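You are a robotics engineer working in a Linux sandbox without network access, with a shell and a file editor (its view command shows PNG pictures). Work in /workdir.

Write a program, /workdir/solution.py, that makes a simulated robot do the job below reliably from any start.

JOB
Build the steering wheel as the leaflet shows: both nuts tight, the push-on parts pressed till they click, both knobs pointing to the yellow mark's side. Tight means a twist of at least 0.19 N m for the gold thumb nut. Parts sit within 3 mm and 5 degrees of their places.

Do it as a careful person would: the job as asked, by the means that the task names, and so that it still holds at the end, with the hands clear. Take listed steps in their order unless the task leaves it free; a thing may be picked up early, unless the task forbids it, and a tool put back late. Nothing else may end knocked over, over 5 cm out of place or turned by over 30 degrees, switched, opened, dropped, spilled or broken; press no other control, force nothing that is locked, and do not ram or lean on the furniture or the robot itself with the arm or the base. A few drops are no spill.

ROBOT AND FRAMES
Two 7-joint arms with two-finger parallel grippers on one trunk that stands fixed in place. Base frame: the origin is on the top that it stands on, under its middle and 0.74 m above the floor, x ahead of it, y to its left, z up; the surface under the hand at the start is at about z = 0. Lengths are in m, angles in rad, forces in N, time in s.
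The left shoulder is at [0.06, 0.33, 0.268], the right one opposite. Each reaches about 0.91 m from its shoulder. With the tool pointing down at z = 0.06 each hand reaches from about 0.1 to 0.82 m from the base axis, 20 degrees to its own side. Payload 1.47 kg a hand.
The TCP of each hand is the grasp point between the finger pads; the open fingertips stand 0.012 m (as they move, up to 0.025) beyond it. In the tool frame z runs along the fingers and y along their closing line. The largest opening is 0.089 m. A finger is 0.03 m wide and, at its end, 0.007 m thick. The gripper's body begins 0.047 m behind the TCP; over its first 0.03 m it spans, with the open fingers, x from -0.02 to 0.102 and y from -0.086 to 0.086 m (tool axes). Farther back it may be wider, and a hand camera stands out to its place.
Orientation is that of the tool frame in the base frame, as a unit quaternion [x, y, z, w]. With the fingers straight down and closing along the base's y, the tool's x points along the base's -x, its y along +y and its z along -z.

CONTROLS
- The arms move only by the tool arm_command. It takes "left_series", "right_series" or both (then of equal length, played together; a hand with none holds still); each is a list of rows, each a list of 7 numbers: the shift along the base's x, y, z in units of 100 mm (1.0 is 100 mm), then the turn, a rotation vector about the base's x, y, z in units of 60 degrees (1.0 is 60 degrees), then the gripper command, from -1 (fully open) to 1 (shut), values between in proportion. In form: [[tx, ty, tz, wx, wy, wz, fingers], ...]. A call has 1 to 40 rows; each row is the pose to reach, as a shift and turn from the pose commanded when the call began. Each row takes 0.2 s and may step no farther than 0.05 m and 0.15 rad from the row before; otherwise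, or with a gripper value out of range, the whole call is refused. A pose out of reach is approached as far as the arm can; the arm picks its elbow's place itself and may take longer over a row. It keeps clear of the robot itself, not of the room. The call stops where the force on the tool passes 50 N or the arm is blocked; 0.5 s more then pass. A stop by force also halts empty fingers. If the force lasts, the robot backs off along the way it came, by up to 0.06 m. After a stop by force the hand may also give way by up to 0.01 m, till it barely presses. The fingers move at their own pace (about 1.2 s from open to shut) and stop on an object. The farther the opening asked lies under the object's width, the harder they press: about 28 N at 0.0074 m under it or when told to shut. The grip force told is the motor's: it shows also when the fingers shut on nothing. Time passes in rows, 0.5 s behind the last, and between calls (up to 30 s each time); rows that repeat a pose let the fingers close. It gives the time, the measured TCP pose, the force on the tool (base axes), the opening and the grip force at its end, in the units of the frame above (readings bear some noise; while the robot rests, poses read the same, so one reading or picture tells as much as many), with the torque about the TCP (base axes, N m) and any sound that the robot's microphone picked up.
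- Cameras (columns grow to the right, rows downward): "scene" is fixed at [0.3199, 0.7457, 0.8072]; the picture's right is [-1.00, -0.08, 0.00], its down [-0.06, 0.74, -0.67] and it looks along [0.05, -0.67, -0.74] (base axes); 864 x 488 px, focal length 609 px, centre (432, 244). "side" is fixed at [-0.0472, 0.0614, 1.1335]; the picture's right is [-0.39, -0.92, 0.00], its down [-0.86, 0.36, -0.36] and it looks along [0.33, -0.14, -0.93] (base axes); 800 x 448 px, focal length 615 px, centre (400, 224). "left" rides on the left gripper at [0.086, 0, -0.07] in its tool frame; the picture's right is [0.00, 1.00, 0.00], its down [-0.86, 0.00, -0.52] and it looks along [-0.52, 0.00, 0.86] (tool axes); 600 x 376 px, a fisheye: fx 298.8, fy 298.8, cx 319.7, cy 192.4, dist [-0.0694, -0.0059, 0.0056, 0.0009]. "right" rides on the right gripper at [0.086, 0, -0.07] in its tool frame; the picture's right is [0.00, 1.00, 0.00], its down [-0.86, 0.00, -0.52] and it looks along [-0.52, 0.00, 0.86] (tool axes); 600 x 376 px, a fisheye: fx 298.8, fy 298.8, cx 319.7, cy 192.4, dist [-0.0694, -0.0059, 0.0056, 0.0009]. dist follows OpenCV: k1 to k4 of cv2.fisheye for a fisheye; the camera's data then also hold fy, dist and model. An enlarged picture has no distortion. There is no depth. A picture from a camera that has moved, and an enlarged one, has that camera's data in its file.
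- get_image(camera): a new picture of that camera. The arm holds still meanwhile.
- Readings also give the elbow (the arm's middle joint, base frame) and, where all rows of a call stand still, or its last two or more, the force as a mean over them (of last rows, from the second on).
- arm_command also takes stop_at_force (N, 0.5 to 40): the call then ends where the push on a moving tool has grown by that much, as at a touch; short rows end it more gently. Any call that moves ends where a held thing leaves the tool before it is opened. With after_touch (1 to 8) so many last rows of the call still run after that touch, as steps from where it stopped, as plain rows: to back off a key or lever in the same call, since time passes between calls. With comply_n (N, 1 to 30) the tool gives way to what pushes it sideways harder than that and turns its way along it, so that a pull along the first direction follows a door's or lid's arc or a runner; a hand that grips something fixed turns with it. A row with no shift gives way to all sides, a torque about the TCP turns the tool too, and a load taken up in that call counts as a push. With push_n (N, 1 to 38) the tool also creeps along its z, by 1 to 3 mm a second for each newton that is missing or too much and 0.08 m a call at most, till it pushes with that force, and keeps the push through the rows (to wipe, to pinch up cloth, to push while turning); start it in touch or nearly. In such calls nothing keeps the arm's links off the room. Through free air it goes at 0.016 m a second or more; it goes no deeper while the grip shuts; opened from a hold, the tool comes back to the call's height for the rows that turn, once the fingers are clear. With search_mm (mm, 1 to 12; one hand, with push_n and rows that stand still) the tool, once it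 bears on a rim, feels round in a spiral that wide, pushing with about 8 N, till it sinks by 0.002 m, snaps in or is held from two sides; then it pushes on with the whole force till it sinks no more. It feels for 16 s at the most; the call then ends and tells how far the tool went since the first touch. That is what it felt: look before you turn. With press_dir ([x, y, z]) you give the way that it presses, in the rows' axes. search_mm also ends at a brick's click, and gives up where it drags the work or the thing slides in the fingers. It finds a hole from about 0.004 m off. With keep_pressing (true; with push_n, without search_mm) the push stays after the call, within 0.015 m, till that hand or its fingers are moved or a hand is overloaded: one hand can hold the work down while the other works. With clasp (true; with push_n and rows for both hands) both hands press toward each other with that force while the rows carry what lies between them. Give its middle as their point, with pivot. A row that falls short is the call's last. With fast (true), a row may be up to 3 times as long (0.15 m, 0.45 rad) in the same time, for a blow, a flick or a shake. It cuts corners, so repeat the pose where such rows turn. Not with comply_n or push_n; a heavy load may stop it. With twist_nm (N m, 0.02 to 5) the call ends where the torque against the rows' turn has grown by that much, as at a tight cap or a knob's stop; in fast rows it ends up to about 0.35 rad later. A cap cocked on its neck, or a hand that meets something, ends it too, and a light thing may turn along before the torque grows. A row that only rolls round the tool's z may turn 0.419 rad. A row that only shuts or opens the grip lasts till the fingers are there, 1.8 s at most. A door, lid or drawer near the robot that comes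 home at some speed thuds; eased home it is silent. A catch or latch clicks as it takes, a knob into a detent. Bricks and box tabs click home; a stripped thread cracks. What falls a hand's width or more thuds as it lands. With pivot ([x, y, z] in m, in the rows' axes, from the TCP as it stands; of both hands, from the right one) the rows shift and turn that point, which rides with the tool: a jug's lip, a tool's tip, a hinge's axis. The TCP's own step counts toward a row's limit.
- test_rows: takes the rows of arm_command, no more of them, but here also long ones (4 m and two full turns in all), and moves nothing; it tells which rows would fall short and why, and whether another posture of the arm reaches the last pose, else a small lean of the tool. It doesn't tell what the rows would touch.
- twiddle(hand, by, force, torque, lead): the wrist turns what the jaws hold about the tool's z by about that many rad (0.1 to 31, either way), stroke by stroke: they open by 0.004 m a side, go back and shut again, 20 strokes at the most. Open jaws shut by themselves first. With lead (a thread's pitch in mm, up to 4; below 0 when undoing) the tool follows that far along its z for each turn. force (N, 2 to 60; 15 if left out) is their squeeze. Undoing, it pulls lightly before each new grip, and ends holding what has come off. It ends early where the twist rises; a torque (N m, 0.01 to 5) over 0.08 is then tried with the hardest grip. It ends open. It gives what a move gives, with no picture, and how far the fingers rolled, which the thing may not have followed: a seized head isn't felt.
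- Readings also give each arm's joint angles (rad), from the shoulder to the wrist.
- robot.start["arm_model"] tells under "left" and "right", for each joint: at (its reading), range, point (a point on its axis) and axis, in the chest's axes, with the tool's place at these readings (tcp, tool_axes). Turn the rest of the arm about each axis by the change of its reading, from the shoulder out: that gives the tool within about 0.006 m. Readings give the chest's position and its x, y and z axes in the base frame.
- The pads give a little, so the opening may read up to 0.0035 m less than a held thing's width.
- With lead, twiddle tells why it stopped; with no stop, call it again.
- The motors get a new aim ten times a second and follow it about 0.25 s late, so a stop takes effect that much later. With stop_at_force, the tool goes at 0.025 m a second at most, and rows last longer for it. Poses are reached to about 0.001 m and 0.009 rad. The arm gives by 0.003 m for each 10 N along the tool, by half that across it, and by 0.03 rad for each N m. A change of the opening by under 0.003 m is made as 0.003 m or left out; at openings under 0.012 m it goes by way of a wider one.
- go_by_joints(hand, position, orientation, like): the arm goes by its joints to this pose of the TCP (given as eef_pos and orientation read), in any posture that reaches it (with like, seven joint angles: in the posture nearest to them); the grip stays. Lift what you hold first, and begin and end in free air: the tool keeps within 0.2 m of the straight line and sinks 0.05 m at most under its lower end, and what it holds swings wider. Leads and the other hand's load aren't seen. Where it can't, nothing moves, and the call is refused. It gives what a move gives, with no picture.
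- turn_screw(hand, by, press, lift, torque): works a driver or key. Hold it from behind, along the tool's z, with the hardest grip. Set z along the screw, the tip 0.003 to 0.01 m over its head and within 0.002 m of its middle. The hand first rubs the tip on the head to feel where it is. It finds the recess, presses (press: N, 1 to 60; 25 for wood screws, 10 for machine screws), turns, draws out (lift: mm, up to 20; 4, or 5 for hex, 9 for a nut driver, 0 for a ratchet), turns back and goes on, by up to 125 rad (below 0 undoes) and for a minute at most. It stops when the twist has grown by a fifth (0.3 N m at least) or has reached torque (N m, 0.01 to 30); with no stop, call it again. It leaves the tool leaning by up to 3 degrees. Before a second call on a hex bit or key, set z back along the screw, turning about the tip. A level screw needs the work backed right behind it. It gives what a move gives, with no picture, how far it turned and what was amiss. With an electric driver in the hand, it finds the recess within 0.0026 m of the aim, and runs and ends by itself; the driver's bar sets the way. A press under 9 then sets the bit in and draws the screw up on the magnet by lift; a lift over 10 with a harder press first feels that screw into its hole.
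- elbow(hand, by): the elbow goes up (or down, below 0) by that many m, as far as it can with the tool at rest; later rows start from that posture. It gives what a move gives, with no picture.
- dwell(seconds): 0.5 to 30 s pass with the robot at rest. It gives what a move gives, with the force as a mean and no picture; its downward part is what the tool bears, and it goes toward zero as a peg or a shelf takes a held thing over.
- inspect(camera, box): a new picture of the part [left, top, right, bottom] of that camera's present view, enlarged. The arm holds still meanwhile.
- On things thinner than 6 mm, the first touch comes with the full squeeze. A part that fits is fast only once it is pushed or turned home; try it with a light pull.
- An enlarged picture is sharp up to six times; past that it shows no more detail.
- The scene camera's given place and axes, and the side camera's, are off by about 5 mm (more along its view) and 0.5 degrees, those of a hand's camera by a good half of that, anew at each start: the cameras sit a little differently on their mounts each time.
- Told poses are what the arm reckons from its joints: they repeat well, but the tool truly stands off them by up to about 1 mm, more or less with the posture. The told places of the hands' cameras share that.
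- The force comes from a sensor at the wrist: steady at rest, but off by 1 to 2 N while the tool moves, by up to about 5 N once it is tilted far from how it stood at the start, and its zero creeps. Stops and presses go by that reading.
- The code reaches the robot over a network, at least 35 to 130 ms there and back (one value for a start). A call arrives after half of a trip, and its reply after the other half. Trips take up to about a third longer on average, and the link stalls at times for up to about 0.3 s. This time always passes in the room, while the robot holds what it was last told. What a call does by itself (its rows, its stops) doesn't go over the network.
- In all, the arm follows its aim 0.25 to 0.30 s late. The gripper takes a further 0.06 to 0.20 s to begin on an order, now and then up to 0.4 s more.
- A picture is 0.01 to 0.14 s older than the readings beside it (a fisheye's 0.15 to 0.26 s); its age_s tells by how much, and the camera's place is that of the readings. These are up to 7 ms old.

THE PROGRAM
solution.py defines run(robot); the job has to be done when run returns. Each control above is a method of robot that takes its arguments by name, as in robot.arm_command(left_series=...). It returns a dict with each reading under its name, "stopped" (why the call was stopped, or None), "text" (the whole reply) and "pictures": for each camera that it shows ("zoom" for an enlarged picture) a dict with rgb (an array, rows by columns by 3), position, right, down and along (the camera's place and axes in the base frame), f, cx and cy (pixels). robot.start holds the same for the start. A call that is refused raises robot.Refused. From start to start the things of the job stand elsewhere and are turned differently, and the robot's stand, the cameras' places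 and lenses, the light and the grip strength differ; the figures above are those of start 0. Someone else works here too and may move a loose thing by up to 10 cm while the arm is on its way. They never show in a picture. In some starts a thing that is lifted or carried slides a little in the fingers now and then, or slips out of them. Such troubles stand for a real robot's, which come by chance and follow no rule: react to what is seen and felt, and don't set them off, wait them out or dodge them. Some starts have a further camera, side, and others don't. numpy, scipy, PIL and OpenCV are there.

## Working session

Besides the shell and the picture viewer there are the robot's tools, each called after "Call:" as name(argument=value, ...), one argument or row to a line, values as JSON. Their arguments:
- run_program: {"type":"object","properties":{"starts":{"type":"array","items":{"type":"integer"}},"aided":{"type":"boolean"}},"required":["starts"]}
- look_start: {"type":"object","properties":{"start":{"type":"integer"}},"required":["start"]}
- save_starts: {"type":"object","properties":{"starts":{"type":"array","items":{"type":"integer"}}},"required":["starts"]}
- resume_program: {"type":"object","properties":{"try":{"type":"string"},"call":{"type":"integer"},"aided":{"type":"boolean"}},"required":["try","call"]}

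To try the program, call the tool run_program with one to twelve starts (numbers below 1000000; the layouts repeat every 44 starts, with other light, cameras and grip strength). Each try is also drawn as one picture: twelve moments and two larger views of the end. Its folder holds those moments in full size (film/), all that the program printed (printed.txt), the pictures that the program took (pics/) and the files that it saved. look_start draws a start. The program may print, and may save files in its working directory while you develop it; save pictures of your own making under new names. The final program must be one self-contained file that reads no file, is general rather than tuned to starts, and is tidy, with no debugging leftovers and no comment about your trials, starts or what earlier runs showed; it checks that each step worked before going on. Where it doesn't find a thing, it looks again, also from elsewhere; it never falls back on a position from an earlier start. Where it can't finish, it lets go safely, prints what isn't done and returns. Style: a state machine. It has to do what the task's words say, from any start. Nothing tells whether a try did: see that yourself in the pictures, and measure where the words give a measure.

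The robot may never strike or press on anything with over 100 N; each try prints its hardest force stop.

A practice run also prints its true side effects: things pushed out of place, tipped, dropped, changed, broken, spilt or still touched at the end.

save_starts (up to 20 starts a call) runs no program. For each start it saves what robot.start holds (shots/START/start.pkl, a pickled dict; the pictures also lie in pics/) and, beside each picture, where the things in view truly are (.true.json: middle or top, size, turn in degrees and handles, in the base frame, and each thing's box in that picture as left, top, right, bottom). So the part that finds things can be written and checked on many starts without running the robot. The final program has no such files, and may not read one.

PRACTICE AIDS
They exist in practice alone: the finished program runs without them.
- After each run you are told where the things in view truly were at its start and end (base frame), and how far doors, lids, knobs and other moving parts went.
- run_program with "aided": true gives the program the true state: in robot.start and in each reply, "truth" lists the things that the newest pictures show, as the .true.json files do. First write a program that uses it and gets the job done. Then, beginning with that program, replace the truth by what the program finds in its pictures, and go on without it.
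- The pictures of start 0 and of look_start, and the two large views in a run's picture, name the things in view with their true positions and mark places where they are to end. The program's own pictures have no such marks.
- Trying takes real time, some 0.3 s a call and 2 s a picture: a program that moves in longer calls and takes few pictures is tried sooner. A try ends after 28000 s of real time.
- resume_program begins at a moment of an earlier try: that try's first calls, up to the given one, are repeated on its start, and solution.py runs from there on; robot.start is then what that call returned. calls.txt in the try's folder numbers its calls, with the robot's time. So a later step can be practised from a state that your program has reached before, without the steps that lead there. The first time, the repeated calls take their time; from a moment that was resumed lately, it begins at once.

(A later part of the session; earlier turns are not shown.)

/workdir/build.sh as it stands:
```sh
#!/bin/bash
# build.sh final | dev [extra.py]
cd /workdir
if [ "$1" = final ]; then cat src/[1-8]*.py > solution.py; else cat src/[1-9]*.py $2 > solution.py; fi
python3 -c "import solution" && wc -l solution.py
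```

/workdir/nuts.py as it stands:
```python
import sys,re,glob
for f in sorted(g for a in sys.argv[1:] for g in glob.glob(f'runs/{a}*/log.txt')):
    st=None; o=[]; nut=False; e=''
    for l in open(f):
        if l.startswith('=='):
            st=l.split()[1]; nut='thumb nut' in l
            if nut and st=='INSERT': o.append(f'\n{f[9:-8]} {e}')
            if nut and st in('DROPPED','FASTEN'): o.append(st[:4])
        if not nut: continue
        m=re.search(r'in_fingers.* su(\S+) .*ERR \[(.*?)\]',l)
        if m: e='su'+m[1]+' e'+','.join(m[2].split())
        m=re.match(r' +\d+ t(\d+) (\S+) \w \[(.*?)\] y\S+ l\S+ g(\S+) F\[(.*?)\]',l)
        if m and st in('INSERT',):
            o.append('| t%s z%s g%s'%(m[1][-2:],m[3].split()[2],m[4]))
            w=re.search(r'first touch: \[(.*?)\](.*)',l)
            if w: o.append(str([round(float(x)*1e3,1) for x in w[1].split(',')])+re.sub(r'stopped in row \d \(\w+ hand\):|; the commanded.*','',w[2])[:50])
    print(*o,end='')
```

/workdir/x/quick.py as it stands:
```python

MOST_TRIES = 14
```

```bash
cd /workdir && cat src/65_scout.py src/90_dev.py; cat odd.sh lg.sh
```

```text
# ---------------------------------------------------------------- looking round

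WHEEL_TINT = (-0.76, 0.19, 0.02)
ON_TABLE = doubts(20, 0.05, 0.05, 8)
SPOTS = np.pad(FLOOR[::10, ::10].reshape(-1, 2), ((0, 0), (0, 1)))


def shows_mark(view, wheel):
    """Whether the yellow mark is seen on the side where the wheel is believed to have it."""
    points = apply(wheel.pose, np.array([(0, 68, 47), (-22, 68, 47), (22, 68, 47)]) * MM)
    pixels = view.project(points)
    colours = logs(sample(view.rgb, pixels[None])[0])
    return view.shows(pixels).all() and ((colours[0] - colours[1:]) @ LOOKS['yellow']).min() > 1.2


class Scout:
    """Finds the wheel, the leaflet and the loose parts with the hand cameras."""

    def __init__(self, world, planner):
        self.world, self.planner, self.leaflet_evidence = world, planner, 0.0
        self.start_over()

    def start_over(self):
        self.lost = None            # the kind of a part that has gone astray; it may lie anyhow, also on the wheel
        self.ghosts = []            # places on the wheel where it seemed to lie, but didn't
        self.used = set()           # poses that it has been looked for from

    def search(self, done, weights, most, arms=(), focus=None):
        """Looks until done tells so: from where these arms are, then from wherever most of the unseen weight shows.
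        With a focus, the views are aimed at that point."""
        ready = [arm for arm in arms if arm.aim.tobytes() not in self.used]
        for _ in range(most):
            if done():
                break
            try:
                arm = ready.pop(0) if ready else self.go_and_see(weights, focus)
                self.used.add(arm.aim.tobytes())
                weights *= np.where(self.in_sight(arm, arm.pose), 0.15, 1)
                self.examine(arm)
            except (Blocked, self.planner.arms[0].robot.Refused):
                continue
        return done()

    def seek(self, kind, done, arm, last_seen):
        """Searches for a lost part: round the place where it was last seen, over the table and on the wheel."""
        self.lost, weights, top = kind, np.ones(len(SPOTS)), apply(self.world.wheel.pose, Z * 0.06)
        rounds = [(5, None), (3, top), (12, None), (3, top)]
        if last_seen is not None:
            weights += 50 * np.exp(-(norm((SPOTS - last_seen)[:, :2]) / 0.15) ** 2)
            over_wheel = self.world.wheel.distance(last_seen) < 0.06 and last_seen[2] > 0.04
            rounds.insert(0, (3, top if over_wheel else last_seen * (1, 1, 0)))
        return any(self.search(done, weights, most, [arm], focus) for most, focus in rounds)

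    def viewpoints(self, arm):
        """Poses to look from; they keep close to the shoulder until it is known what stands on the table."""
        radii = (0.25, 0.4, 0.55) if self.world.leaflet else (0.25,)
        for radius, bearing, yaw in itertools.product(radii, np.arange(-120, 121, 30) * DEG, np.array([90, 180, 270]) * DEG):
            place = arm.chain.shoulder + rot(Z * bearing) @ X * radius
            if place[0] > 0 and (not self.world.walls or self.world.walls.distance(place) > 0.15):
                yield at_height(make_pose(place, tool_axes(bearing + yaw, 20 * DEG)), 0.36)

    def lookouts(self, arm, focus):
        """Poses from which the arm's camera looks down on the point, turned all ways."""
        for yaw in heading(self.world.table_frame()[:3, 1]) + np.arange(0, FULL, 60 * DEG):
            pose = make_pose(axes=tool_axes(yaw, 20 * DEG))
            lens = arm.lens.carried(pose)
            yield moved(pose, focus - lens.eye - 0.32 * (lens.axes[2] - 0.14 * lens.axes[1]))

    def in_sight(self, arm, pose):
        """Which spots of the table the arm's camera shows well from this pose."""
        lens, points = arm.lens.carried(pose), SPOTS + Z * 0.01
        seen = lens.shows(lens.project(points), 25) & (norm((points - lens.eye)[:, :2]) < 1.1 * lens.eye[2])
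        seen[seen] = ~lens.hidden(points[seen], self.world.fixtures())
        return seen

    def go_and_see(self, weights, focus):
        if self.world.extent:
            weights = weights * np.where(self.world.on_table(SPOTS), 1, 0.3 * self.world.on_table(SPOTS, -0.12))
        options = [(weights[self.in_sight(arm, pose)].sum() / (1 + apart(arm.pose, pose) + 0.1 * angle_between(arm.pose, pose)),
                    arm, pose) for arm in self.planner.arms
                   for pose in (self.viewpoints(arm) if focus is None else self.lookouts(arm, focus))
                   if pose.tobytes() not in self.used]
        for _, arm, pose in sorted(options, key=lambda option: -option[0])[:20]:
            self.used.add(pose.tobytes())
            if arm.chain.solve(pose) is not None and self.planner.travel(arm, pose):
                return arm
        raise Blocked

    def examine(self, arm):
        """Takes a wide picture, and enlarged ones of whatever in it may be a missing thing."""
        world, idle = self.world, self.planner.other(arm)
        view = arm.look()
        view.blockers += [world.stand, self.planner.arm_body(idle, idle.joints)]
        if not world.wheel:
            self.find_wheel(arm, Plan(view, 46 * MM))
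        if world.wheel:
            self.find_leaflet(view)
            plan = Plan(view, covered=world.fixtures())
            arm.table_hue = plan.table_hue
            world.add_table(plan.bare)
            self.find_parts(arm, plan)
            in_full_view = view.shows(view.project(world.wheel.middle), 90) and norm(view.eye - world.wheel.middle) < 0.5
            if self.lost and world.missing(self.lost) and in_full_view:
                self.find_on_wheel(arm, self.lost)

    def find_wheel(self, arm, plan):
        for _, place in plan.leads(WHEEL_TINT, 0.07, WHEEL.span, count=2):
            rough = settle(plan.view, Body(WHEEL, make_pose(place * (1, 1, 0))), 0.06, HALF, [], ON_TABLE)
            if rough.holds(0.5, 0.7):
                view = arm.zoom(rough.body.middle, WHEEL.span)
                match = fit(view, rough.body, ON_TABLE, 6 * MM)
                if match.holds(0.5, 0.7) and shows_mark(view, match.body):
                    return self.world.place_wheel(match.body.pose)

    def find_leaflet(self, view):
        """The leaflet leans behind the wheel; the view that shows most of it tells where."""
        guess = Body(LEAFLET, self.world.table_frame() @ make_pose(Y * 0.18, rot(X * LEAFLET_SLOPE)))
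        match = settle(view, guess, 0.16, 15 * DEG, [self.world.wheel], ON_TABLE)
        if match.holds(0.5, 0.4) and match.evidence > self.leaflet_evidence:
            self.world.leaflet, self.leaflet_evidence = match.body, match.evidence

    def find_parts(self, arm, plan):
        """Seeks the missing parts on the table, the large ones first."""
        world = self.world
        for kind in sorted(KINDS, key=lambda kind: -kind.model.span):
            known = [part.body for part in world.parts if part.body] + world.assembly()[1:]
            span, reach = kind.model.span, max(0.7 * kind.model.span, 0.018)
            known = [body for body in known if kind is not self.lost or body.model.span < 2 * span]
            for _, place in plan.leads(kind.tint, kind.blob * MM, span, known) if world.missing(kind) else ():
                if world.missing(kind) and world.on_table(place, 0.01):
                    view = arm.zoom(place, span + reach)
                    sought = (view, kind, place * (1, 1, 0), reach, world.bodies())
                    match = recognise(*sought) if kind is self.lost else right_way_round(view, kind, foremost(rests(*sought)))
                    self.take_note(view, kind, match)

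    def find_on_wheel(self, arm, kind):
        """Seeks a part that has fallen on the wheel, patch by patch."""
        world, reach = self.world, max(0.7 * kind.model.span, 0.025)
        view = arm.zoom(apply(world.wheel.pose, Z * 0.06), WHEEL.span + 0.02)
        across, along = (np.linspace(-half, half, int(1.4 * half / reach) + 2) for half in (0.13, 0.07))
        patches = [[match for match in rests(view, kind, place, reach, []) if hue_fits(view, kind, match.body)]
                   for place in apply(world.wheel.pose, list(itertools.product(across, along, [0.06])))]
        patches = sorted(filter(None, patches), key=lambda matches: -foremost(matches).evidence)[:8]
        matches = [askew(view, matches, world.bodies()) for matches in patches]
        for match in sorted(matches, key=lambda match: -match.evidence * (0.7 if leans(match.body) else 1)):
            self.take_note(view, kind, right_way_round(view, kind, match))

    def credible(self, view, kind, match, support, share):
        """Whether a match is sound and of the kind's colour. On the wheel, where much looks alike, it takes more."""
        body, known = match.body, self.world.assembly()
        if body.raised and (match.support < 0.65 or mistaken(view, body, known)):
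            return False
        return match.holds(support, share) and hue_fits(view, kind, body)

    def take_note(self, view, kind, match):
        """Notes a missing part, if the match is credible, lies clear of all that is known and fits no like part better."""
        world, body = self.world, match.body
        if not (world.missing(kind) and self.credible(view, kind, match, 0.6, 0.55)):
            return
        known = [other for other in world.bodies() if other is not world.leaflet]
        crown = body.middle + (body.middle - body.footing) / 2
        if min(other.distance(crown) for other in known) < 0 or (body.raised and view.hidden(crown[None], known)[0]):
            return
        if any(norm(body.middle - ghost) < 0.015 for ghost in self.ghosts):
            return
        rivals = [rival for rival in KINDS if rival is not kind and 0.7 < rival.model.span / kind.model.span < 1.4
                  and hue_fits(view, rival, body)]
        if all(foremost(rests(view, rival, body.footing, 5 * MM, world.bodies())).evidence < match.evidence for rival in rivals):
            world.missing(kind)[0].body = body




# ---------------------------------------------------------------- development hook
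import pickle as _pk, time as _tm, os as _os, traceback as _tb
np.set_printoptions(suppress=True, linewidth=220, precision=1)
DEV = dict(stop=None, log=None, n=0, job=None, truth={}, t0=_tm.time(), depth=0)
_NAMES = {'circuit board':'board','light bar':'light bar','display':'display','face plate':'face','thumb nut':'nut','orange knob':'orange','purple knob':'purple','red cap':'red button','yellow cap':'yellow','green cap':'green button','blue cap':'blue','hand grip':'grip'}
_MODELS = {id(k.model): k.name for k in KINDS}; _MODELS.update({id(WHEEL): 'wheel', id(LEAFLET): 'leaflet', id(STAND): 'stand'})
_NAMES.update(wheel='wheel', leaflet='leaflet')
def _p(*a):
    if DEV['log'] is None: DEV['log'] = open('log.txt', 'w')
    print(*a, file=DEV['log'], flush=True)
def _tr(name, near):
    L = [t for t in DEV['truth'].get('now', []) if _NAMES.get(name, '?') in t['name']]
    return min(L, key=lambda t: norm(np.array(t['centre']) - near)) if L else None
def _vs(body):
    name = _MODELS.get(id(body.model), 'other'); c = body.middle
    if name == 'wheel': c = apply(body.pose, (0, .002, .044))
    if name == 'leaflet': c = apply(body.pose, (0, .162, 0))
    s = f'{name} {c*1e3} y{heading(body.pose[:3,0])/DEG:.1f} t{body.tilt/DEG:.1f}'
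    t = _tr(name, c)
    if t: s += f" ERR {(c-t['centre'])*1e3} y{wrap(heading(body.pose[:3,0])-t['yaw']*DEG)/DEG:.1f} T{t['tilt']}"
    return s
def _pack(b): return (_MODELS.get(id(b.model)) or b.model, b.pose)
class _Robot:
    def __init__(s, r): s.r = r; s.start = r.start; s.Refused = r.Refused
    def __getattr__(s, name):
        def f(**k):
            DEV['n'] += 1
            try: r = getattr(s.r, name)(**k)
            except s.r.Refused as e: DEV['n'] -= 1; _p('    REFUSED', name, e); raise
            if 'truth' in r: DEV['truth']['now'] = r['truth']
            if name in ('get_image', 'inspect'):
                for p in r['pictures'].values(): p['call'] = DEV['n']
                return r
            if name == 'test_rows':
                if 'every row' not in r['text']: _p('    test', r['text'][:250])
                return r
            if name == 'dwell': return r
            if name == 'twiddle': _p('    keys', [a for a in r if not a.startswith(('left', 'right'))])
            h = k.get('hand') or ('left' if 'left_series' in k else 'right')
            P = make_pose(r[h+'_eef_pos'], Rotation.from_quat(r[h+'_orientation']).as_matrix()); y, l = tool_angles(P)
            x = [z[:150] for z in r['text'].split('\n') if not z.startswith(('left_', 'right_', 'clock', 'chest', 'stops so far', 'left joints', 'right joints'))]
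            o = {a: b for a, b in k.items() if a in ('push_n', 'search_mm', 'stop_at_force', 'twist_nm')}
            _p(f"    {DEV['n']} t{r['clock']:.0f} {name[:4]}{len(k.get(h+'_series', []))} {h[0]} {P[:3,3]*1e3} y{y/DEG:.1f} l{l/DEG:.1f} g{r[h+'_finger_gap']*1e3:.1f} F{np.array(r[h+'_force'])} q{np.array(r[h+'_joint angles'])}", o or '', *x)
            return r
        return f
def _hook():
    g = globals()
    v0 = Arm.view
    def view(self, picture):
        v = v0(self, picture); v.call = picture.get('call'); v.cam = {k: x for k, x in picture.items() if k != 'rgb'}; v.raw = picture['rgb']; return v
    Arm.view = view
    def wrapfit(name):
        f0 = g[name]
        def f(view, *a, **k):
            DEV['depth'] += 1
            try: m = f0(view, *a, **k)
            finally: DEV['depth'] -= 1
            if DEV['depth'] == 0:
                _p(f"      {name} #{view.call} sh{m.share:.2f} su{m.support:.2f} ev{m.evidence*1e3:.0f}", _vs(m.body))
                _os.makedirs('fits', exist_ok=True); fn = f'fits/{view.call:04d}.png'
                if not _os.path.exists(fn): cv2.imwrite(fn, np.asarray(view.raw)[..., ::-1])
                pk = lambda x: _pack(x.body) if isinstance(x, Match) else _pack(x) if isinstance(x, Body) else x.name if isinstance(x, Kind) else [pk(y) for y in x] if isinstance(x, list) else x
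                pk2 = lambda x: (x[0] if isinstance(x[0], str) else None, x[1]) if isinstance(x, tuple) else [pk2(y) for y in x] if isinstance(x, list) else x
                job = DEV['job']; arm = min(job.arms, key=lambda a: norm(a.pose[:3, 3] - view.eye))
                with open('fits/all.pkl', 'ab') as o:
                    _pk.dump(dict(fn=name, call=view.call, cam=view.cam, eye=view.eye, hue=view.table_hue, tool=arm.pose, gap=arm.gap, state=DEV.get('state'), args=pk2(pk(list(a))), result=pk2(pk(m.body)), truth=DEV['truth'].get('now')), o)
            return m
        g[name] = f
    for n in ('fit', 'settle', 'locate', 'recognise', 'in_fingers', 'askew'): wrapfit(n)
    r0 = rests
    def rs(view, kind, *a):
        DEV['depth'] += 1
        try: ms = r0(view, kind, *a)
        finally: DEV['depth'] -= 1
        if DEV['depth'] == 0 and a[-1]:
            m = foremost(ms); _p(f"      rests #{view.call} sh{m.share:.2f} su{m.support:.2f} ev{m.evidence*1e3:.0f}", _vs(m.body))
        return ms
    g['rests'] = rs
    p0 = pointing
    def pt(view, knob):
        b = p0(view, knob); _p('      pointing', _vs(b)); return b
    g['pointing'] = pt
    n0 = Scout.take_note
    def tn(self, view, kind, match):
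        k = len(self.world.missing(kind)); n0(self, view, kind, match)
        if len(self.world.missing(kind)) < k: _p('      NOTED', _vs(match.body))
    Scout.take_note = tn
    h0 = hue_fits
    def hf(view, kind, body):
        r = h0(view, kind, body)
        if not r and body.model is kind.model: _p('      hue fails', kind.name)
        return r
    g['hue_fits'] = hf
    b0 = Planner.best
    def best(self, part, seat):
        t = _tm.time(); w = b0(self, part, seat)
        _p('   plan', w and f"{w.arm.side} cost {w.cost:.1f} turn {w.turn} open {w.opening*1e3:.0f} from {np.array(tool_angles(part.body.pose@w.grip))/DEG} to {w.goal[:3,3]*1e3} {np.array(tool_angles(w.goal))/DEG}", f'{_tm.time()-t:.1f}s'); return w
    Planner.best = best
    def wrapstate(st):
        f0 = getattr(Job, st.name.lower())
        def f(self):
            DEV['job'] = self; DEV['state'] = st.name
            _p(f"== {st.name} {self.part and self.kind.name} {self.seat} t{self.arm.readings['clock']:.0f} real {_tm.time()-DEV['t0']:.0f}")
            if DEV['stop'] and st is not State.FINISH:
                r = DEV['stop'](self, st)
                if r: return r
            try: r = f0(self)
            except (Blocked, Dropped) as e:
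                _p('   RAISED', type(e).__name__, [f'{x.name}:{x.lineno}' for x in _tb.extract_tb(e.__traceback__)][1:]); raise
            if st is State.SURVEY:
                _p('   eye', [a.eye_error * 1e3 for a in self.arms], 'missing', [p.kind.name for p in self.world.parts if not p.body], self.world.extent and self.world.extent[1:])
            return r
        setattr(Job, st.name.lower(), f)
    for st in State:
        if st is not State.DONE: wrapstate(st)
_hook()
_run = run
def run(robot):
    DEV['t0'] = _tm.time()
    try: _run(_Robot(robot))
    except Exception:
        _p(_tb.format_exc()); print(_tb.format_exc()[-600:])
#!/bin/bash
# only the unusual sequences
python3 /workdir/seq.py "$@" | sed -E 's/^( survey [0-9]+s):.*/\1/' | grep -Ev "s: (p a )+g (set (p a )+g )*c al in (S )?f( [0-9]+ [0-9]+T)? ck( pr [0-9]+! ck)?$|: FIN$" | cut -c1-${W:-300}
#!/bin/bash
# lg.sh run pattern-from [n lines] [width]
awk -v p="$2" '$0~p{f=1} f' /workdir/runs/$1/log.txt | sed -E 's/ q\[[^]]*\]//; s/ +/ /g; s/\[ /[/g; s/stopped in row [0-9]+ \([a-z]+ hand\):/STOP/; s/the force on the tool changed.*/touch/; s/; the commanded.*//; s/(left|right) joints allow[^]]*\]//; s/arm_/a/; s/stop_at_force/sf/' | head -${3:-80} | cut -c1-${4:-170}
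```

```bash
cd /workdir && ./build.sh dev x/quick.py && python3 t_plan.py 0 2>&1 | tail -5
```

```text
2147 solution.py
   mount yellow cap [ 0.38 -0.48  0.01] r c1.4 w19 op8 d0.35 lean -0>-0 0.2s 
   mount green cap [ 0.27 -0.13  0.01] r c1.6 w19 op8 d0.29 lean -0>-0 0.2s 
   mount blue cap [ 0.23 -0.12  0.01] r c1.7 w19 op8 d0.27 lean -0>-0 0.5s 
   mount hand grip [0.57 0.22 0.01] l c1.6 w28 op8 d0.52 lean -0>-0 0.0s 
   mount hand grip [ 0.59 -0.37  0.01] r c1.5 w28 op8 d0.53 lean -0>-0 0.0s
```

Call:
run_program(
  starts=[18,22,21,25,26,27,28,29],
  aided=true,
)

```text
start 18: the program ran to its end; ended at 1167 s after 657 calls; force stops 0; side effects: none; picture: runs/030_start18/film.png
truly, at the start (base frame, m): green circuit board middle [0.345, 0.193, 0.006], turned -7.0 degrees; aluminium face plate middle [0.308, -0.295, 0.008], turned 13.0 degrees; dash display middle [0.329, 0.326, 0.01], turned 78.0 degrees; shift light bar middle [0.242, 0.042, 0.006], turned 51.0 degrees; gold thumb nut middle [0.231, -0.133, 0.008], turned 75.0 degrees; gold thumb nut middle [0.485, 0.052, 0.008], turned 11.0 degrees; orange knob middle [0.501, -0.032, 0.009], turned 149.0 degrees; purple knob middle [0.609, 0.175, 0.009], turned -33.0 degrees; red button cap middle [0.262, -0.03, 0.007], turned -51.0 degrees; yellow button cap middle [0.175, -0.295, 0.007], turned 16.0 degrees; green button cap middle [0.387, -0.53, 0.007], turned 179.0 degrees; blue button cap middle [0.376, -0.567, 0.007], turned 161.0 degrees; red hand grip middle [0.548, 0.106, 0.01], turned 88.0 degrees; red hand grip middle [0.593, -0.495, 0.01], turned -20.0 degrees; carbon wheel plate middle [0.381, -0.07, 0.044], turned -90.0 degrees; leaflet middle [0.67, -0.156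, 0.133], turned -89.0 degrees
truly, at the end (base frame, m): green circuit board middle [0.378, -0.07, 0.056], turned -91.0 degrees; aluminium face plate middle [0.378, -0.07, 0.074], turned -92.0 degrees; dash display middle [0.39, -0.071, 0.062], turned -91.0 degrees; shift light bar middle [0.422, -0.071, 0.062], turned 89.0 degrees; gold thumb nut middle [0.336, -0.135, 0.077], turned 44.0 degrees; gold thumb nut middle [0.339, -0.003, 0.076], turned -26.0 degrees; orange knob middle [0.346, -0.034, 0.08], turned -92.0 degrees; purple knob middle [0.344, -0.103, 0.08], turned -93.0 degrees; red button cap middle [0.416, -0.013, 0.078], turned -82.0 degrees; yellow button cap middle [0.38, -0.012, 0.078], turned 88.0 degrees; green button cap middle [0.412, -0.129, 0.078], turned -66.0 degrees; blue button cap middle [0.376, -0.128, 0.078], turned -66.0 degrees; red hand grip middle [0.381, 0.048, 0.056], turned 88.0 degrees; red hand grip middle [0.375, -0.188, 0.056], turned 89.0 degrees
The steering wheel is built.

start 22: the program ran to its end; ended at 1139 s after 662 calls; force stops 0; side effects: none; picture: runs/030_start22/film.png
truly, at the start (base frame, m): green circuit board middle [0.339, 0.351, 0.006], turned -32.0 degrees; aluminium face plate middle [0.528, -0.566, 0.008], turned 45.0 degrees; dash display middle [0.158, 0.012, 0.01], turned 77.0 degrees; shift light bar middle [0.369, 0.168, 0.006], turned 18.0 degrees; gold thumb nut middle [0.507, 0.142, 0.008], turned -3.0 degrees; gold thumb nut middle [0.244, 0.166, 0.008], turned -50.0 degrees; orange knob middle [0.268, -0.366, 0.009], turned -122.0 degrees; purple knob middle [0.579, 0.378, 0.009], turned -62.0 degrees; red button cap middle [0.3, -0.253, 0.007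], turned -28.0 degrees; yellow button cap middle [0.257, -0.02, 0.007], turned 42.0 degrees; green button cap middle [0.215, -0.122, 0.007], turned -25.0 degrees; blue button cap middle [0.25, -0.467, 0.007], turned -32.0 degrees; red hand grip middle [0.505, -0.024, 0.01], turned 175.0 degrees; red hand grip middle [0.341, -0.37, 0.01], turned 11.0 degrees; carbon wheel plate middle [0.381, -0.07, 0.044], turned -90.0 degrees; leaflet middle [0.647, 0.047, 0.133], turned -88.0 degrees
truly, at the end (base frame, m): green circuit board middle [0.379, -0.07, 0.056], turned -93.0 degrees; aluminium face plate middle [0.379, -0.07, 0.074], turned -93.0 degrees; dash display middle [0.391, -0.071, 0.062], turned -93.0 degrees; shift light bar middle [0.423, -0.072, 0.062], turned -92.0 degrees; gold thumb nut middle [0.335, -0.134, 0.076], turned -45.0 degrees; gold thumb nut middle [0.341, -0.002, 0.076], turned -110.0 degrees; orange knob middle [0.347, -0.034, 0.08], turned -92.0 degrees; purple knob middle [0.344, -0.104, 0.08], turned -94.0 degrees; red button cap middle [0.417, -0.014, 0.078], turned -32.0 degrees; yellow button cap middle [0.381, -0.012, 0.078], turned 25.0 degrees; green button cap middle [0.412, -0.13, 0.078], turned -77.0 degrees; blue button cap middle [0.376, -0.128, 0.078], turned 32.0 degrees; red hand grip middle [0.383, 0.048, 0.056], turned -93.0 degrees; red hand grip middle [0.373, -0.188, 0.056], turned 87.0 degrees
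The steering wheel is built.

start 21: the program ran to its end; ended at 1070 s after 596 calls; force stops 0; side effects: none; picture: runs/030_start21/film.png
truly, at the start (base frame, m): green circuit board middle [0.323, 0.499, 0.006], turned 64.0 degrees; aluminium face plate middle [0.257, -0.307, 0.008], turned 58.0 degrees; dash display middle [0.162, 0.013, 0.01], turned 143.0 degrees; shift light bar middle [0.206, 0.189, 0.006], turned 168.0 degrees; gold thumb nut middle [0.327, -0.101, 0.008], turned 54.0 degrees; gold thumb nut middle [0.448, -0.037, 0.008], turned 29.0 degrees; orange knob middle [0.504, -0.121, 0.009], turned 14.0 degrees; purple knob middle [0.421, 0.322, 0.009], turned 141.0 degrees; red button cap middle [0.472, -0.234, 0.007], turned -144.0 degrees; yellow button cap middle [0.225, -0.043, 0.007], turned 100.0 degrees; green button cap middle [0.174, -0.125, 0.007], turned -101.0 degrees; blue button cap middle [0.384, -0.125, 0.007], turned -85.0 degrees; red hand grip middle [0.182, 0.309, 0.01], turned -100.0 degrees; red hand grip middle [0.262, -0.159, 0.01], turned 99.0 degrees; carbon wheel plate middle [0.332, 0.08, 0.044], turned -90.0 degrees; leaflet middle [0.618, 0.159, 0.133], turned -93.0 degrees
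truly, at the end (base frame, m): green circuit board middle [0.329, 0.079, 0.056], turned -91.0 degrees; aluminium face plate middle [0.328, 0.08, 0.074], turned -91.0 degrees; dash display middle [0.341, 0.079, 0.062], turned -91.0 degrees; shift light bar middle [0.373, 0.079, 0.062], turned 90.0 degrees; gold thumb nut middle [0.287, 0.014, 0.076], turned 76.0 degrees; gold thumb nut middle [0.289, 0.146, 0.076], turned -29.0 degrees; orange knob middle [0.296, 0.116, 0.08], turned -91.0 degrees; purple knob middle [0.295, 0.046, 0.08], turned -90.0 degrees; red button cap middle [0.365, 0.138, 0.078], turned -71.0 degrees; yellow button cap middle [0.329, 0.138, 0.078], turned 115.0 degrees; green button cap middle [0.363, 0.022, 0.078], turned -73.0 degrees; blue button cap middle [0.327, 0.022, 0.078], turned -66.0 degrees; red hand grip middle [0.329, 0.198, 0.056], turned -91.0 degrees; red hand grip middle [0.326, -0.038, 0.056], turned 89.0 degrees
The steering wheel is built.

start 25: the program ran to its end; ended at 3551 s after 680 calls; force stops 0; side effects: none; picture: runs/030_start25/film.png
truly, at the start (base frame, m): green circuit board middle [0.384, 0.459, 0.006], turned -157.0 degrees; aluminium face plate middle [0.414, -0.289, 0.008], turned 26.0 degrees; dash display middle [0.169, 0.294, 0.01], turned 132.0 degrees; shift light bar middle [0.313, 0.328, 0.006], turned -90.0 degrees; gold thumb nut middle [0.385, 0.225, 0.008], turned -111.0 degrees; gold thumb nut middle [0.277, 0.024, 0.008], turned 75.0 degrees; orange knob middle [0.212, -0.227, 0.009], turned -123.0 degrees; purple knob middle [0.503, 0.211, 0.009], turned 79.0 degrees; red button cap middle [0.259, -0.048, 0.007], turned 155.0 degrees; yellow button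 cap middle [0.508, 0.034, 0.007], turned 19.0 degrees; green button cap middle [0.424, -0.405, 0.007], turned 161.0 degrees; blue button cap middle [0.187, -0.021, 0.007], turned -114.0 degrees; red hand grip middle [0.657, 0.431, 0.01], turned 90.0 degrees; red hand grip middle [0.623, -0.306, 0.01], turned -165.0 degrees; carbon wheel plate middle [0.381, 0.03, 0.044], turned -90.0 degrees; leaflet middle [0.659, 0.147, 0.133], turned -88.0 degrees
truly, at the end (base frame, m): green circuit board middle [0.378, 0.03, 0.056], turned -92.0 degrees; aluminium face plate middle [0.377, 0.031, 0.074], turned -92.0 degrees; dash display middle [0.39, 0.03, 0.062], turned -93.0 degrees; shift light bar middle [0.422, 0.029, 0.062], turned 88.0 degrees; gold thumb nut middle [0.385, 0.225, 0.008], turned -111.0 degrees; gold thumb nut middle [0.335, -0.035, 0.077], turned -140.0 degrees; orange knob middle [0.212, -0.227, 0.009], turned -123.0 degrees; purple knob middle [0.503, 0.211, 0.009], turned 79.0 degrees; red button cap middle [0.259, -0.048, 0.007], turned 155.0 degrees; yellow button cap middle [0.508, 0.034, 0.007], turned 19.0 degrees; green button cap middle [0.424, -0.405, 0.007], turned 161.0 degrees; blue button cap middle [0.187, -0.021, 0.007], turned -114.0 degrees; red hand grip middle [0.657, 0.431, 0.01], turned 90.0 degrees; red hand grip middle [0.623, -0.306, 0.01], turned -165.0 degrees
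Not mounted: thumb nut, thumb nut, orange knob, purple knob, red cap, yellow cap, green cap, blue cap, hand grip, hand grip

start 26: the program ran to its end; ended at 1007 s after 590 calls; force stops 1, the hardest at 70 N; side effects: none; picture: runs/030_start26/film.png
truly, at the start (base frame, m): green circuit board middle [0.17, 0.089, 0.006], turned -6.0 degrees; aluminium face plate middle [0.453, -0.34, 0.008], turned -87.0 degrees; dash display middle [0.138, -0.079, 0.01], turned -154.0 degrees; shift light bar middle [0.333, 0.196, 0.006], turned 79.0 degrees; gold thumb nut middle [0.231, -0.246, 0.008], turned 13.0 degrees; gold thumb nut middle [0.249, -0.09, 0.008], turned 170.0 degrees; orange knob middle [0.308, -0.249, 0.009], turned 107.0 degrees; purple knob middle [0.48, -0.048, 0.009], turned 75.0 degrees; red button cap middle [0.412, -0.562, 0.007], turned 142.0 degrees; yellow button cap middle [0.151, -0.175, 0.007], turned -147.0 degrees; green button cap middle [0.415, -0.503, 0.007], turned -155.0 degrees; blue button cap middle [0.314, -0.475, 0.007], turned 71.0 degrees; red hand grip middle [0.408, 0.138, 0.01], turned 2.0 degrees; red hand grip middle [0.623, -0.435, 0.01], turned -65.0 degrees; carbon wheel plate middle [0.381, -0.07, 0.044], turned -90.0 degrees; leaflet middle [0.649, -0.128, 0.133], turned -88.0 degrees
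truly, at the end (base frame, m): green circuit board middle [0.378, -0.07, 0.056], turned -90.0 degrees; aluminium face plate middle [0.378, -0.07, 0.074], turned -90.0 degrees; dash display middle [0.39, -0.07, 0.062], turned -90.0 degrees; shift light bar middle [0.422, -0.07, 0.062], turned -90.0 degrees; gold thumb nut middle [0.338, -0.004, 0.076], turned 8.0 degrees; gold thumb nut middle [0.338, -0.136, 0.077], turned 69.0 degrees; orange knob middle [0.345, -0.035, 0.08], turned -90.0 degrees; purple knob middle [0.345, -0.105, 0.08], turned -90.0 degrees; red button cap middle [0.414, -0.012, 0.078], turned -70.0 degrees; yellow button cap middle [0.378, -0.012, 0.078], turned -178.0 degrees; green button cap middle [0.414, -0.128, 0.078], turned -52.0 degrees; blue button cap middle [0.378, -0.128, 0.078], turned 145.0 degrees; red hand grip middle [0.378, 0.048, 0.056], turned -90.0 degrees; red hand grip middle [0.378, -0.188, 0.056], turned -90.0 degrees
The steering wheel is built.

start 27: the program ran to its end; ended at 1171 s after 679 calls; force stops 0; side effects: none; picture: runs/030_start27/film.png
truly, at the start (base frame, m): green circuit board middle [0.218, 0.17, 0.006], turned -43.0 degrees; aluminium face plate middle [0.31, -0.363, 0.008], turned 22.0 degrees; dash display middle [0.105, -0.062, 0.01], turned 27.0 degrees; shift light bar middle [0.166, 0.017, 0.006], turned 118.0 degrees; gold thumb nut middle [0.353, -0.235, 0.008], turned 167.0 degrees; gold thumb nut middle [0.2, -0.154, 0.008], turned -152.0 degrees; orange knob middle [0.449, -0.392, 0.009], turned 128.0 degrees; purple knob middle [0.545, 0.202, 0.009], turned 97.0 degrees; red button cap middle [0.417, -0.472, 0.007], turned -91.0 degrees; yellow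 button cap middle [0.444, -0.236, 0.007], turned 113.0 degrees; green button cap middle [0.173, -0.299, 0.007], turned -40.0 degrees; blue button cap middle [0.484, -0.273, 0.007], turned -174.0 degrees; red hand grip middle [0.342, 0.392, 0.01], turned -62.0 degrees; red hand grip middle [0.483, -0.121, 0.01], turned 163.0 degrees; carbon wheel plate middle [0.331, -0.07, 0.044], turned -90.0 degrees; leaflet middle [0.631, -0.085, 0.133], turned -89.0 degrees
truly, at the end (base frame, m): green circuit board middle [0.327, -0.07, 0.056], turned -91.0 degrees; aluminium face plate middle [0.327, -0.07, 0.074], turned -91.0 degrees; dash display middle [0.339, -0.07, 0.062], turned -91.0 degrees; shift light bar middle [0.371, -0.071, 0.062], turned -91.0 degrees; gold thumb nut middle [0.289, -0.003, 0.077], turned 171.0 degrees; gold thumb nut middle [0.287, -0.135, 0.077], turned -170.0 degrees; orange knob middle [0.295, -0.034, 0.08], turned -91.0 degrees; purple knob middle [0.294, -0.104, 0.08], turned -90.0 degrees; red button cap middle [0.364, -0.012, 0.078], turned -110.0 degrees; yellow button cap middle [0.328, -0.012, 0.078], turned 129.0 degrees; green button cap middle [0.362, -0.128, 0.078], turned -13.0 degrees; blue button cap middle [0.326, -0.128, 0.078], turned -166.0 degrees; red hand grip middle [0.33, 0.048, 0.056], turned -91.0 degrees; red hand grip middle [0.326, -0.188, 0.056], turned 89.0 degrees
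The steering wheel is built.

start 28: the program ran to its end; ended at 580 s after 336 calls; force stops 0; side effects: none; picture: runs/030_start28/film.png
truly, at the start (base frame, m): green circuit board middle [0.095, 0.156, 0.006], turned -3.0 degrees; aluminium face plate middle [0.401, -0.462, 0.008], turned 180.0 degrees; dash display middle [0.174, 0.031, 0.01], turned -95.0 degrees; shift light bar middle [0.315, 0.286, 0.006], turned 125.0 degrees; gold thumb nut middle [0.15, -0.358, 0.008], turned 99.0 degrees; gold thumb nut middle [0.367, 0.039, 0.008], turned 83.0 degrees; orange knob middle [0.649, -0.439, 0.009], turned -84.0 degrees; purple knob middle [0.416, 0.178, 0.009], turned 70.0 degrees; red button cap middle [0.227, -0.444, 0.007], turned 37.0 degrees; yellow button cap middle [0.484, -0.112, 0.007], turned -163.0 degrees; green button cap middle [0.608, -0.476, 0.007], turned -146.0 degrees; blue button cap middle [0.202, -0.202, 0.007], turned 106.0 degrees; red hand grip middle [0.42, 0.29, 0.01], turned -174.0 degrees; red hand grip middle [0.384, -0.625, 0.01], turned -131.0 degrees; carbon wheel plate middle [0.381, -0.17, 0.044], turned -90.0 degrees; leaflet middle [0.669, -0.126, 0.133], turned -92.0 degrees
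truly, at the end (base frame, m): green circuit board middle [0.377, -0.17, 0.056], turned -90.0 degrees; aluminium face plate middle [0.378, -0.171, 0.074], turned -90.0 degrees; dash display middle [0.389, -0.17, 0.062], turned -90.0 degrees; shift light bar middle [0.421, -0.17, 0.062], turned 90.0 degrees; gold thumb nut middle [0.15, -0.358, 0.008], turned 99.0 degrees; gold thumb nut middle [0.338, -0.105, 0.077], turned 40.0 degrees; orange knob middle [0.649, -0.439, 0.009], turned -84.0 degrees; purple knob middle [0.416, 0.178, 0.009], turned 70.0 degrees; red button cap middle [0.227, -0.444, 0.007], turned 37.0 degrees; yellow button cap middle [0.484, -0.112, 0.007], turned -163.0 degrees; green button cap middle [0.608, -0.476, 0.007], turned -146.0 degrees; blue button cap middle [0.202, -0.202, 0.007], turned 106.0 degrees; red hand grip middle [0.42, 0.29, 0.01], turned -174.0 degrees; red hand grip middle [0.384, -0.625, 0.01], turned -131.0 degrees
Not mounted: thumb nut, orange knob, purple knob, red cap, yellow cap, green cap, blue cap, hand grip, hand grip

start 29: the program ran to its end; ended at 1017 s after 523 calls; force stops 0; side effects: none; picture: runs/030_start29/film.png
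truly, at the start (base frame, m): green circuit board middle [0.364, 0.159, 0.006], turned -112.0 degrees; aluminium face plate middle [0.314, -0.56, 0.008], turned -76.0 degrees; dash display middle [0.195, 0.222, 0.01], turned 54.0 degrees; shift light bar middle [0.172, -0.05, 0.006], turned -127.0 degrees; gold thumb nut middle [0.158, -0.15, 0.008], turned 16.0 degrees; gold thumb nut middle [0.238, 0.124, 0.008], turned -122.0 degrees; orange knob middle [0.415, -0.361, 0.009], turned 119.0 degrees; purple knob middle [0.592, 0.181, 0.009], turned 0.0 degrees; red button cap middle [0.15, -0.286, 0.007], turned 168.0 degrees; yellow button cap middle [0.341, -0.34, 0.007], turned -24.0 degrees; green button cap middle [0.226, -0.024, 0.007], turned 146.0 degrees; blue button cap middle [0.523, -0.552, 0.007], turned 177.0 degrees; red hand grip middle [0.334, 0.34, 0.01], turned 100.0 degrees; red hand grip middle [0.594, -0.518, 0.01], turned 20.0 degrees; carbon wheel plate middle [0.331, -0.12, 0.044], turned -90.0 degrees; leaflet middle [0.576, -0.163, 0.133], turned -92.0 degrees
truly, at the end (base frame, m): green circuit board middle [0.327, -0.12, 0.056], turned -92.0 degrees; aluminium face plate middle [0.327, -0.119, 0.074], turned -92.0 degrees; dash display middle [0.339, -0.12, 0.062], turned -92.0 degrees; shift light bar middle [0.371, -0.121, 0.062], turned 88.0 degrees; gold thumb nut middle [0.286, -0.185, 0.077], turned -22.0 degrees; gold thumb nut middle [0.29, -0.053, 0.076], turned 148.0 degrees; orange knob middle [0.296, -0.084, 0.08], turned -91.0 degrees; purple knob middle [0.293, -0.154, 0.08], turned -91.0 degrees; red button cap middle [0.137, -0.294, 0.007], turned 163.0 degrees; yellow button cap middle [0.341, -0.34, 0.007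], turned -24.0 degrees; green button cap middle [0.226, -0.024, 0.007], turned 146.0 degrees; blue button cap middle [0.523, -0.552, 0.007], turned 177.0 degrees; red hand grip middle [0.334, 0.34, 0.01], turned 100.0 degrees; red hand grip middle [0.594, -0.518, 0.01], turned 20.0 degrees
Not mounted: red cap, yellow cap, green cap, blue cap, hand grip, hand grip
```

```bash
cd /workdir && ./odd.sh runs/030_start* | cut -c1-400; python3 nuts.py 030 | tail -30
```

```text
## runs/030_start18

start18 su0.93 e2.4,1.6,-2.3 | t73 z107. g22.7 | t84 z105.6 g21.9 [-2.1, 4.3, -1.6]  it sank and bears again, or is held from two sid FAST 
start18 su0.86 e-0.9,-0.7,-0.3 | t90 z106. g22.7 | t06 z104.7 g22.4 [0.1, -0.1, -1.2]  it sank and bears again, or is held from two sid FAST
start21 su0.83 e1.6,-1.8,-0.5 | t54 z106.8 g22.4 | t60 z106.6 g22.1 [0.4, 0.4, -0.2]  it sank and bears again, or is held from two sid FAST 
start21 su0.90 e-1.1,0.7,-0.7 | t23 z105.5 g22.1 | t40 z104.8 g22.1 [-2.0, -0.2, -0.7] | t41 z104.9 g22.1 | t42 z104.9 g22.1 FAST
start22 su0.81 e0.6,-0.,-0.4 | t06 z106.1 g22.4 | t12 z105.8 g22.1 [-0.6, 0.4, -0.2]  it sank and bears again, or is held from two sid FAST 
start22 su0.88 e1.5,0.4,-1.1 | t71 z106.6 g22.7 | t85 z106.2 g22.7 [-2.8, 2.1, -0.6]  it sank and bears again, or is held from two sid FAST
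start25 su0.80 e0.2,-0.4,-3.6 | t45 z102.5 g22.5 FAST 
start25 su0.76 e1.3,0.4,-4. | t51 z105.7 g22.5 | t58 z100. g22.5 [0.5, -1.0, -0.6]  it sank and bears again, or is held from two sid FAST 
start25 su0.79 e1.3,-0.2,-3.8 | t24 z103.7 g22.9 | t29 z97.7 g22.9 [-0.7, -2.1, -6.1]  it sank and bears again, or is held from two sid FAST 
start25 su0.82 e-0.5,1.7,-4. | t08 z103.6 g23.1 | t14 z97.5 g23.1 [-0.5, -2.1, -6.1]  it sank and bears again, or is held from two sid FAST 
start25 su0.85 e-0.9,1.4,-4.1 | t89 z103.8 g23.1 | t94 z97.8 g23.1 [0.3, -2.3, -6.1]  it sank and bears again, or is held from two sid FAST 
start25 su0.74 e-0.7,1.2,-3.5 | t67 z107.9 g22.5 | t73 z102.1 g22.5 [-0.9, -1.8, -0.5]  it sank and bears again, or is held from two sid FAST 
start25 su0.78 e-0.4,1.3,-4.4 | t00 z107.7 g23.1 | t03 z102. g23.1 [-0.3, -0.9, -5.7]  it sank and bears again, or is held from two sid FAST 
start25 su0.77 e-0.5,1.5,-4.1 | t76 z104.4 g22.9 | t81 z97.8 g22.5 [1.3, -2.3, -6.4]  it sank and bears again, or is held from two sid FAST 
start25 su0.78 e-0.,1.3,-4.2 | t62 z103.9 g22.9 | t66 z98.5 g22.5 [-0.6, -1.6, -5.5]  it sank and bears again, or is held from two sid FAST 
start25 su0.79 e-0.6,1.6,-4. | t40 z104.3 g22.9 | t45 z98.7 g22.5 [0.9, -2.2, -5.5]  it sank and bears again, or is held from two sid FAST 
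start25 su0.85 e-0.9,1.7,-4.1 | t20 z104.7 g22.9 | t23 z98.5 g22.5 [-0.1, -1.2, -6.1]  it sank and bears again, or is held from two sid FAST 
start25 su0.80 e-0.9,0.9,-4.1 | t95 z104.4 g22.5 | t00 z97.8 g22.5 [0.3, -2.3, -6.4]  it sank and bears again, or is held from two sid FAST
start26 su0.89 e0.9,-2.5,-0.8 | t62 z106.2 g22.0 | t78 z106.2 g22.0 [-0.2, -1.3, -0.1]  it sank and bears again, or is held from two sid FAST 
start26 su0.84 e0.4,-0.8,0.2 | t52 z105.9 g22.3 | t60 z105.6 g22.0 [-1.4, -1.2, -0.4]  it sank and bears again, or is held from two sid FAST
start27 su0.91 e0.9,-0.7,-2.3 | t07 z107.2 g22.3 | t14 z106.6 g22.0 [-1.0, -2.2, -0.9]  it sank and bears again, or is held from two sid FAST 
start27 su0.83 e1.1,0.2,0.7 | t62 z106.5 g23.0 | t79 z105.9 g23.0 [0.6, 1.1, -0.5] | t81 z105.9 g23.0 | t81 z105.9 g23.0 FAST
start28 su0.75 e-0.9,1.8,-1. | t10 z105.4 g21.9 | t16 z105.2 g21.9 [-0.1, 0.4, -0.1] head pan, tilt: [-0.182, 1.1]  it sank and bears  FAST
start29 su0.83 e1.1,-0.4,-0.8 | t39 z105.6 g22.9 | t48 z104.8 g22.1 [-1.1, 0.2, -0.8]  it sank and bears again, or is held from two sid FAST 
start29 su0.87 e-1.1,0.3,-0.7 | t02 z105.9 g22.4 | t12 z105.6 g22.1 [-2.8, -2.0, -0.3]  it sank and bears again, or is held from two sid FASTTraceback (most recent call last):
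  File "/workdir/seq.py", line 5, in <module>
    for l in open(f'runs/{run}/log.txt'):
             ~~~~^^^^^^^^^^^^^^^^^^^^^^^
FileNotFoundError: [Errno 2] No such file or directory: 'runs/runs/030_start18/log.txt'
```

```bash
cd /workdir && ./odd.sh 030_start18 030_start21 030_start22 030_start25 030_start26 030_start27 030_start28 030_start29 | cut -c1-500; for s in 18 21 22 25 26 27 28 29; do grep "^== " runs/030_start$s/log.txt | tail -1; done
```

```text
## 030_start18
 survey 29s
 circuit board 80s: p a g c al in DROP FIND <z55 t0/0 e1> p a g c al in f ck
 display 75s: p a g c DROP FIND <z10 t0/0 e1> p a g c al in f ck pr 20! ck
 thumb nut 215s: p a g [grasp] BLK p a FIND <z8 t0/0 e3> p a g c al in S f 18 13T ck
## 030_start21
 survey 59s
 thumb nut 184s: p a g c al in S- f 18 14T ck
## 030_start22
 survey 33s
 orange knob 154s: p a g set p a g c DROP FIND <z10 t90/90 e1> p a g set p a g c al in f ck turn ck turn ck pr 30! ck
 yellow cap 69s: p a g c al in f ck p a g c al in f ck pr 20! ck
## 030_start25
 survey 33s
 display 188s: p a g set p a g c DROP FIND <z10 t180/180 e1> p a g set p a g set p a g c al in f ck pr 30! ck
 thumb nut: p a g c al in f 5 ck FIND <z56 t33/132 e11> p a p a g set p a g c al in S f 16 16 16 16 ck p a g c al in S f 16 16 13 16 ck p a g c al in S f 16 16 16 16 ck p a g c al in S f 19 16 16 16 ck p a g c al in S f 19 16 16 ck p a g c al in S f 19 16 16 16 ck p a g c al in S f 19 16 16 16 ck p 
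## 030_start26
 survey 39s
 hand grip 53s: p a g c al in S f ck pr !! ck
## 030_start27
 survey 26s
 light bar 122s: p a g set DROP FIND <z6 t90/90 e2> p a g set p a g c al in S f ck pr ck
 display 150s: p a g set p a FIND <z10 t0/0 e1> p a g set p a g c al in f ck pr 30! ck
 thumb nut 169s: p a g c al in S- f 19 12T ck
 purple knob 68s: p a g c al in S f ck turn ck pr 30! ck
 red cap 107s: p a g c DROP FIND <z55 t90/90 e1> p a g set p a g c al in f ck pr 20! ck
## 030_start28
 survey 46s
 thumb nut: p a [approach,move,follow,command,conclude] BLK p a [approach,move,follow,command,conclude] BLK p a [approach,move,follow,command,conclude] BLK p a [approach,move,follow,command,conclude] BLK p a [approach,move,follow,command,conclude] BLK p a [approach,move,follow,command,conclude] BLK 
## 030_start29
 survey 44s
 light bar 167s: p a g set p a g set p a g c al [align] BLK set p a g c al in f ck pr 20! ck
 orange knob 74s: p a g c al in f ck turn ck turn ck pr 20! ck
 red cap: p a g [grasp] BLK p a p a [approach,move,follow,command,conclude] BLK p a REF REF [approach,travel,move,follow,command,conclude] BLK p a REF REF [approach,travel,move,follow,command,conclude] BLK p a REF REF [approach,travel,move,follow,command,conclude] BLK p a REF REF [approach,travel,mo
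== FINISH hand grip (118, 0) t1162 real 3469
== FINISH hand grip (-118, 0) t1065 real 3209
== FINISH hand grip (118, 0) t1136 real 3339
== FINISH thumb nut (66, -40) t3546 real 12567
== FINISH hand grip (118, 0) t1003 real 3099
== FINISH hand grip (-118, 0) t1167 real 3404
== FINISH thumb nut (66, -40) t578 real 1767
== FINISH red cap (-58, 36) t1014 real 2928
```

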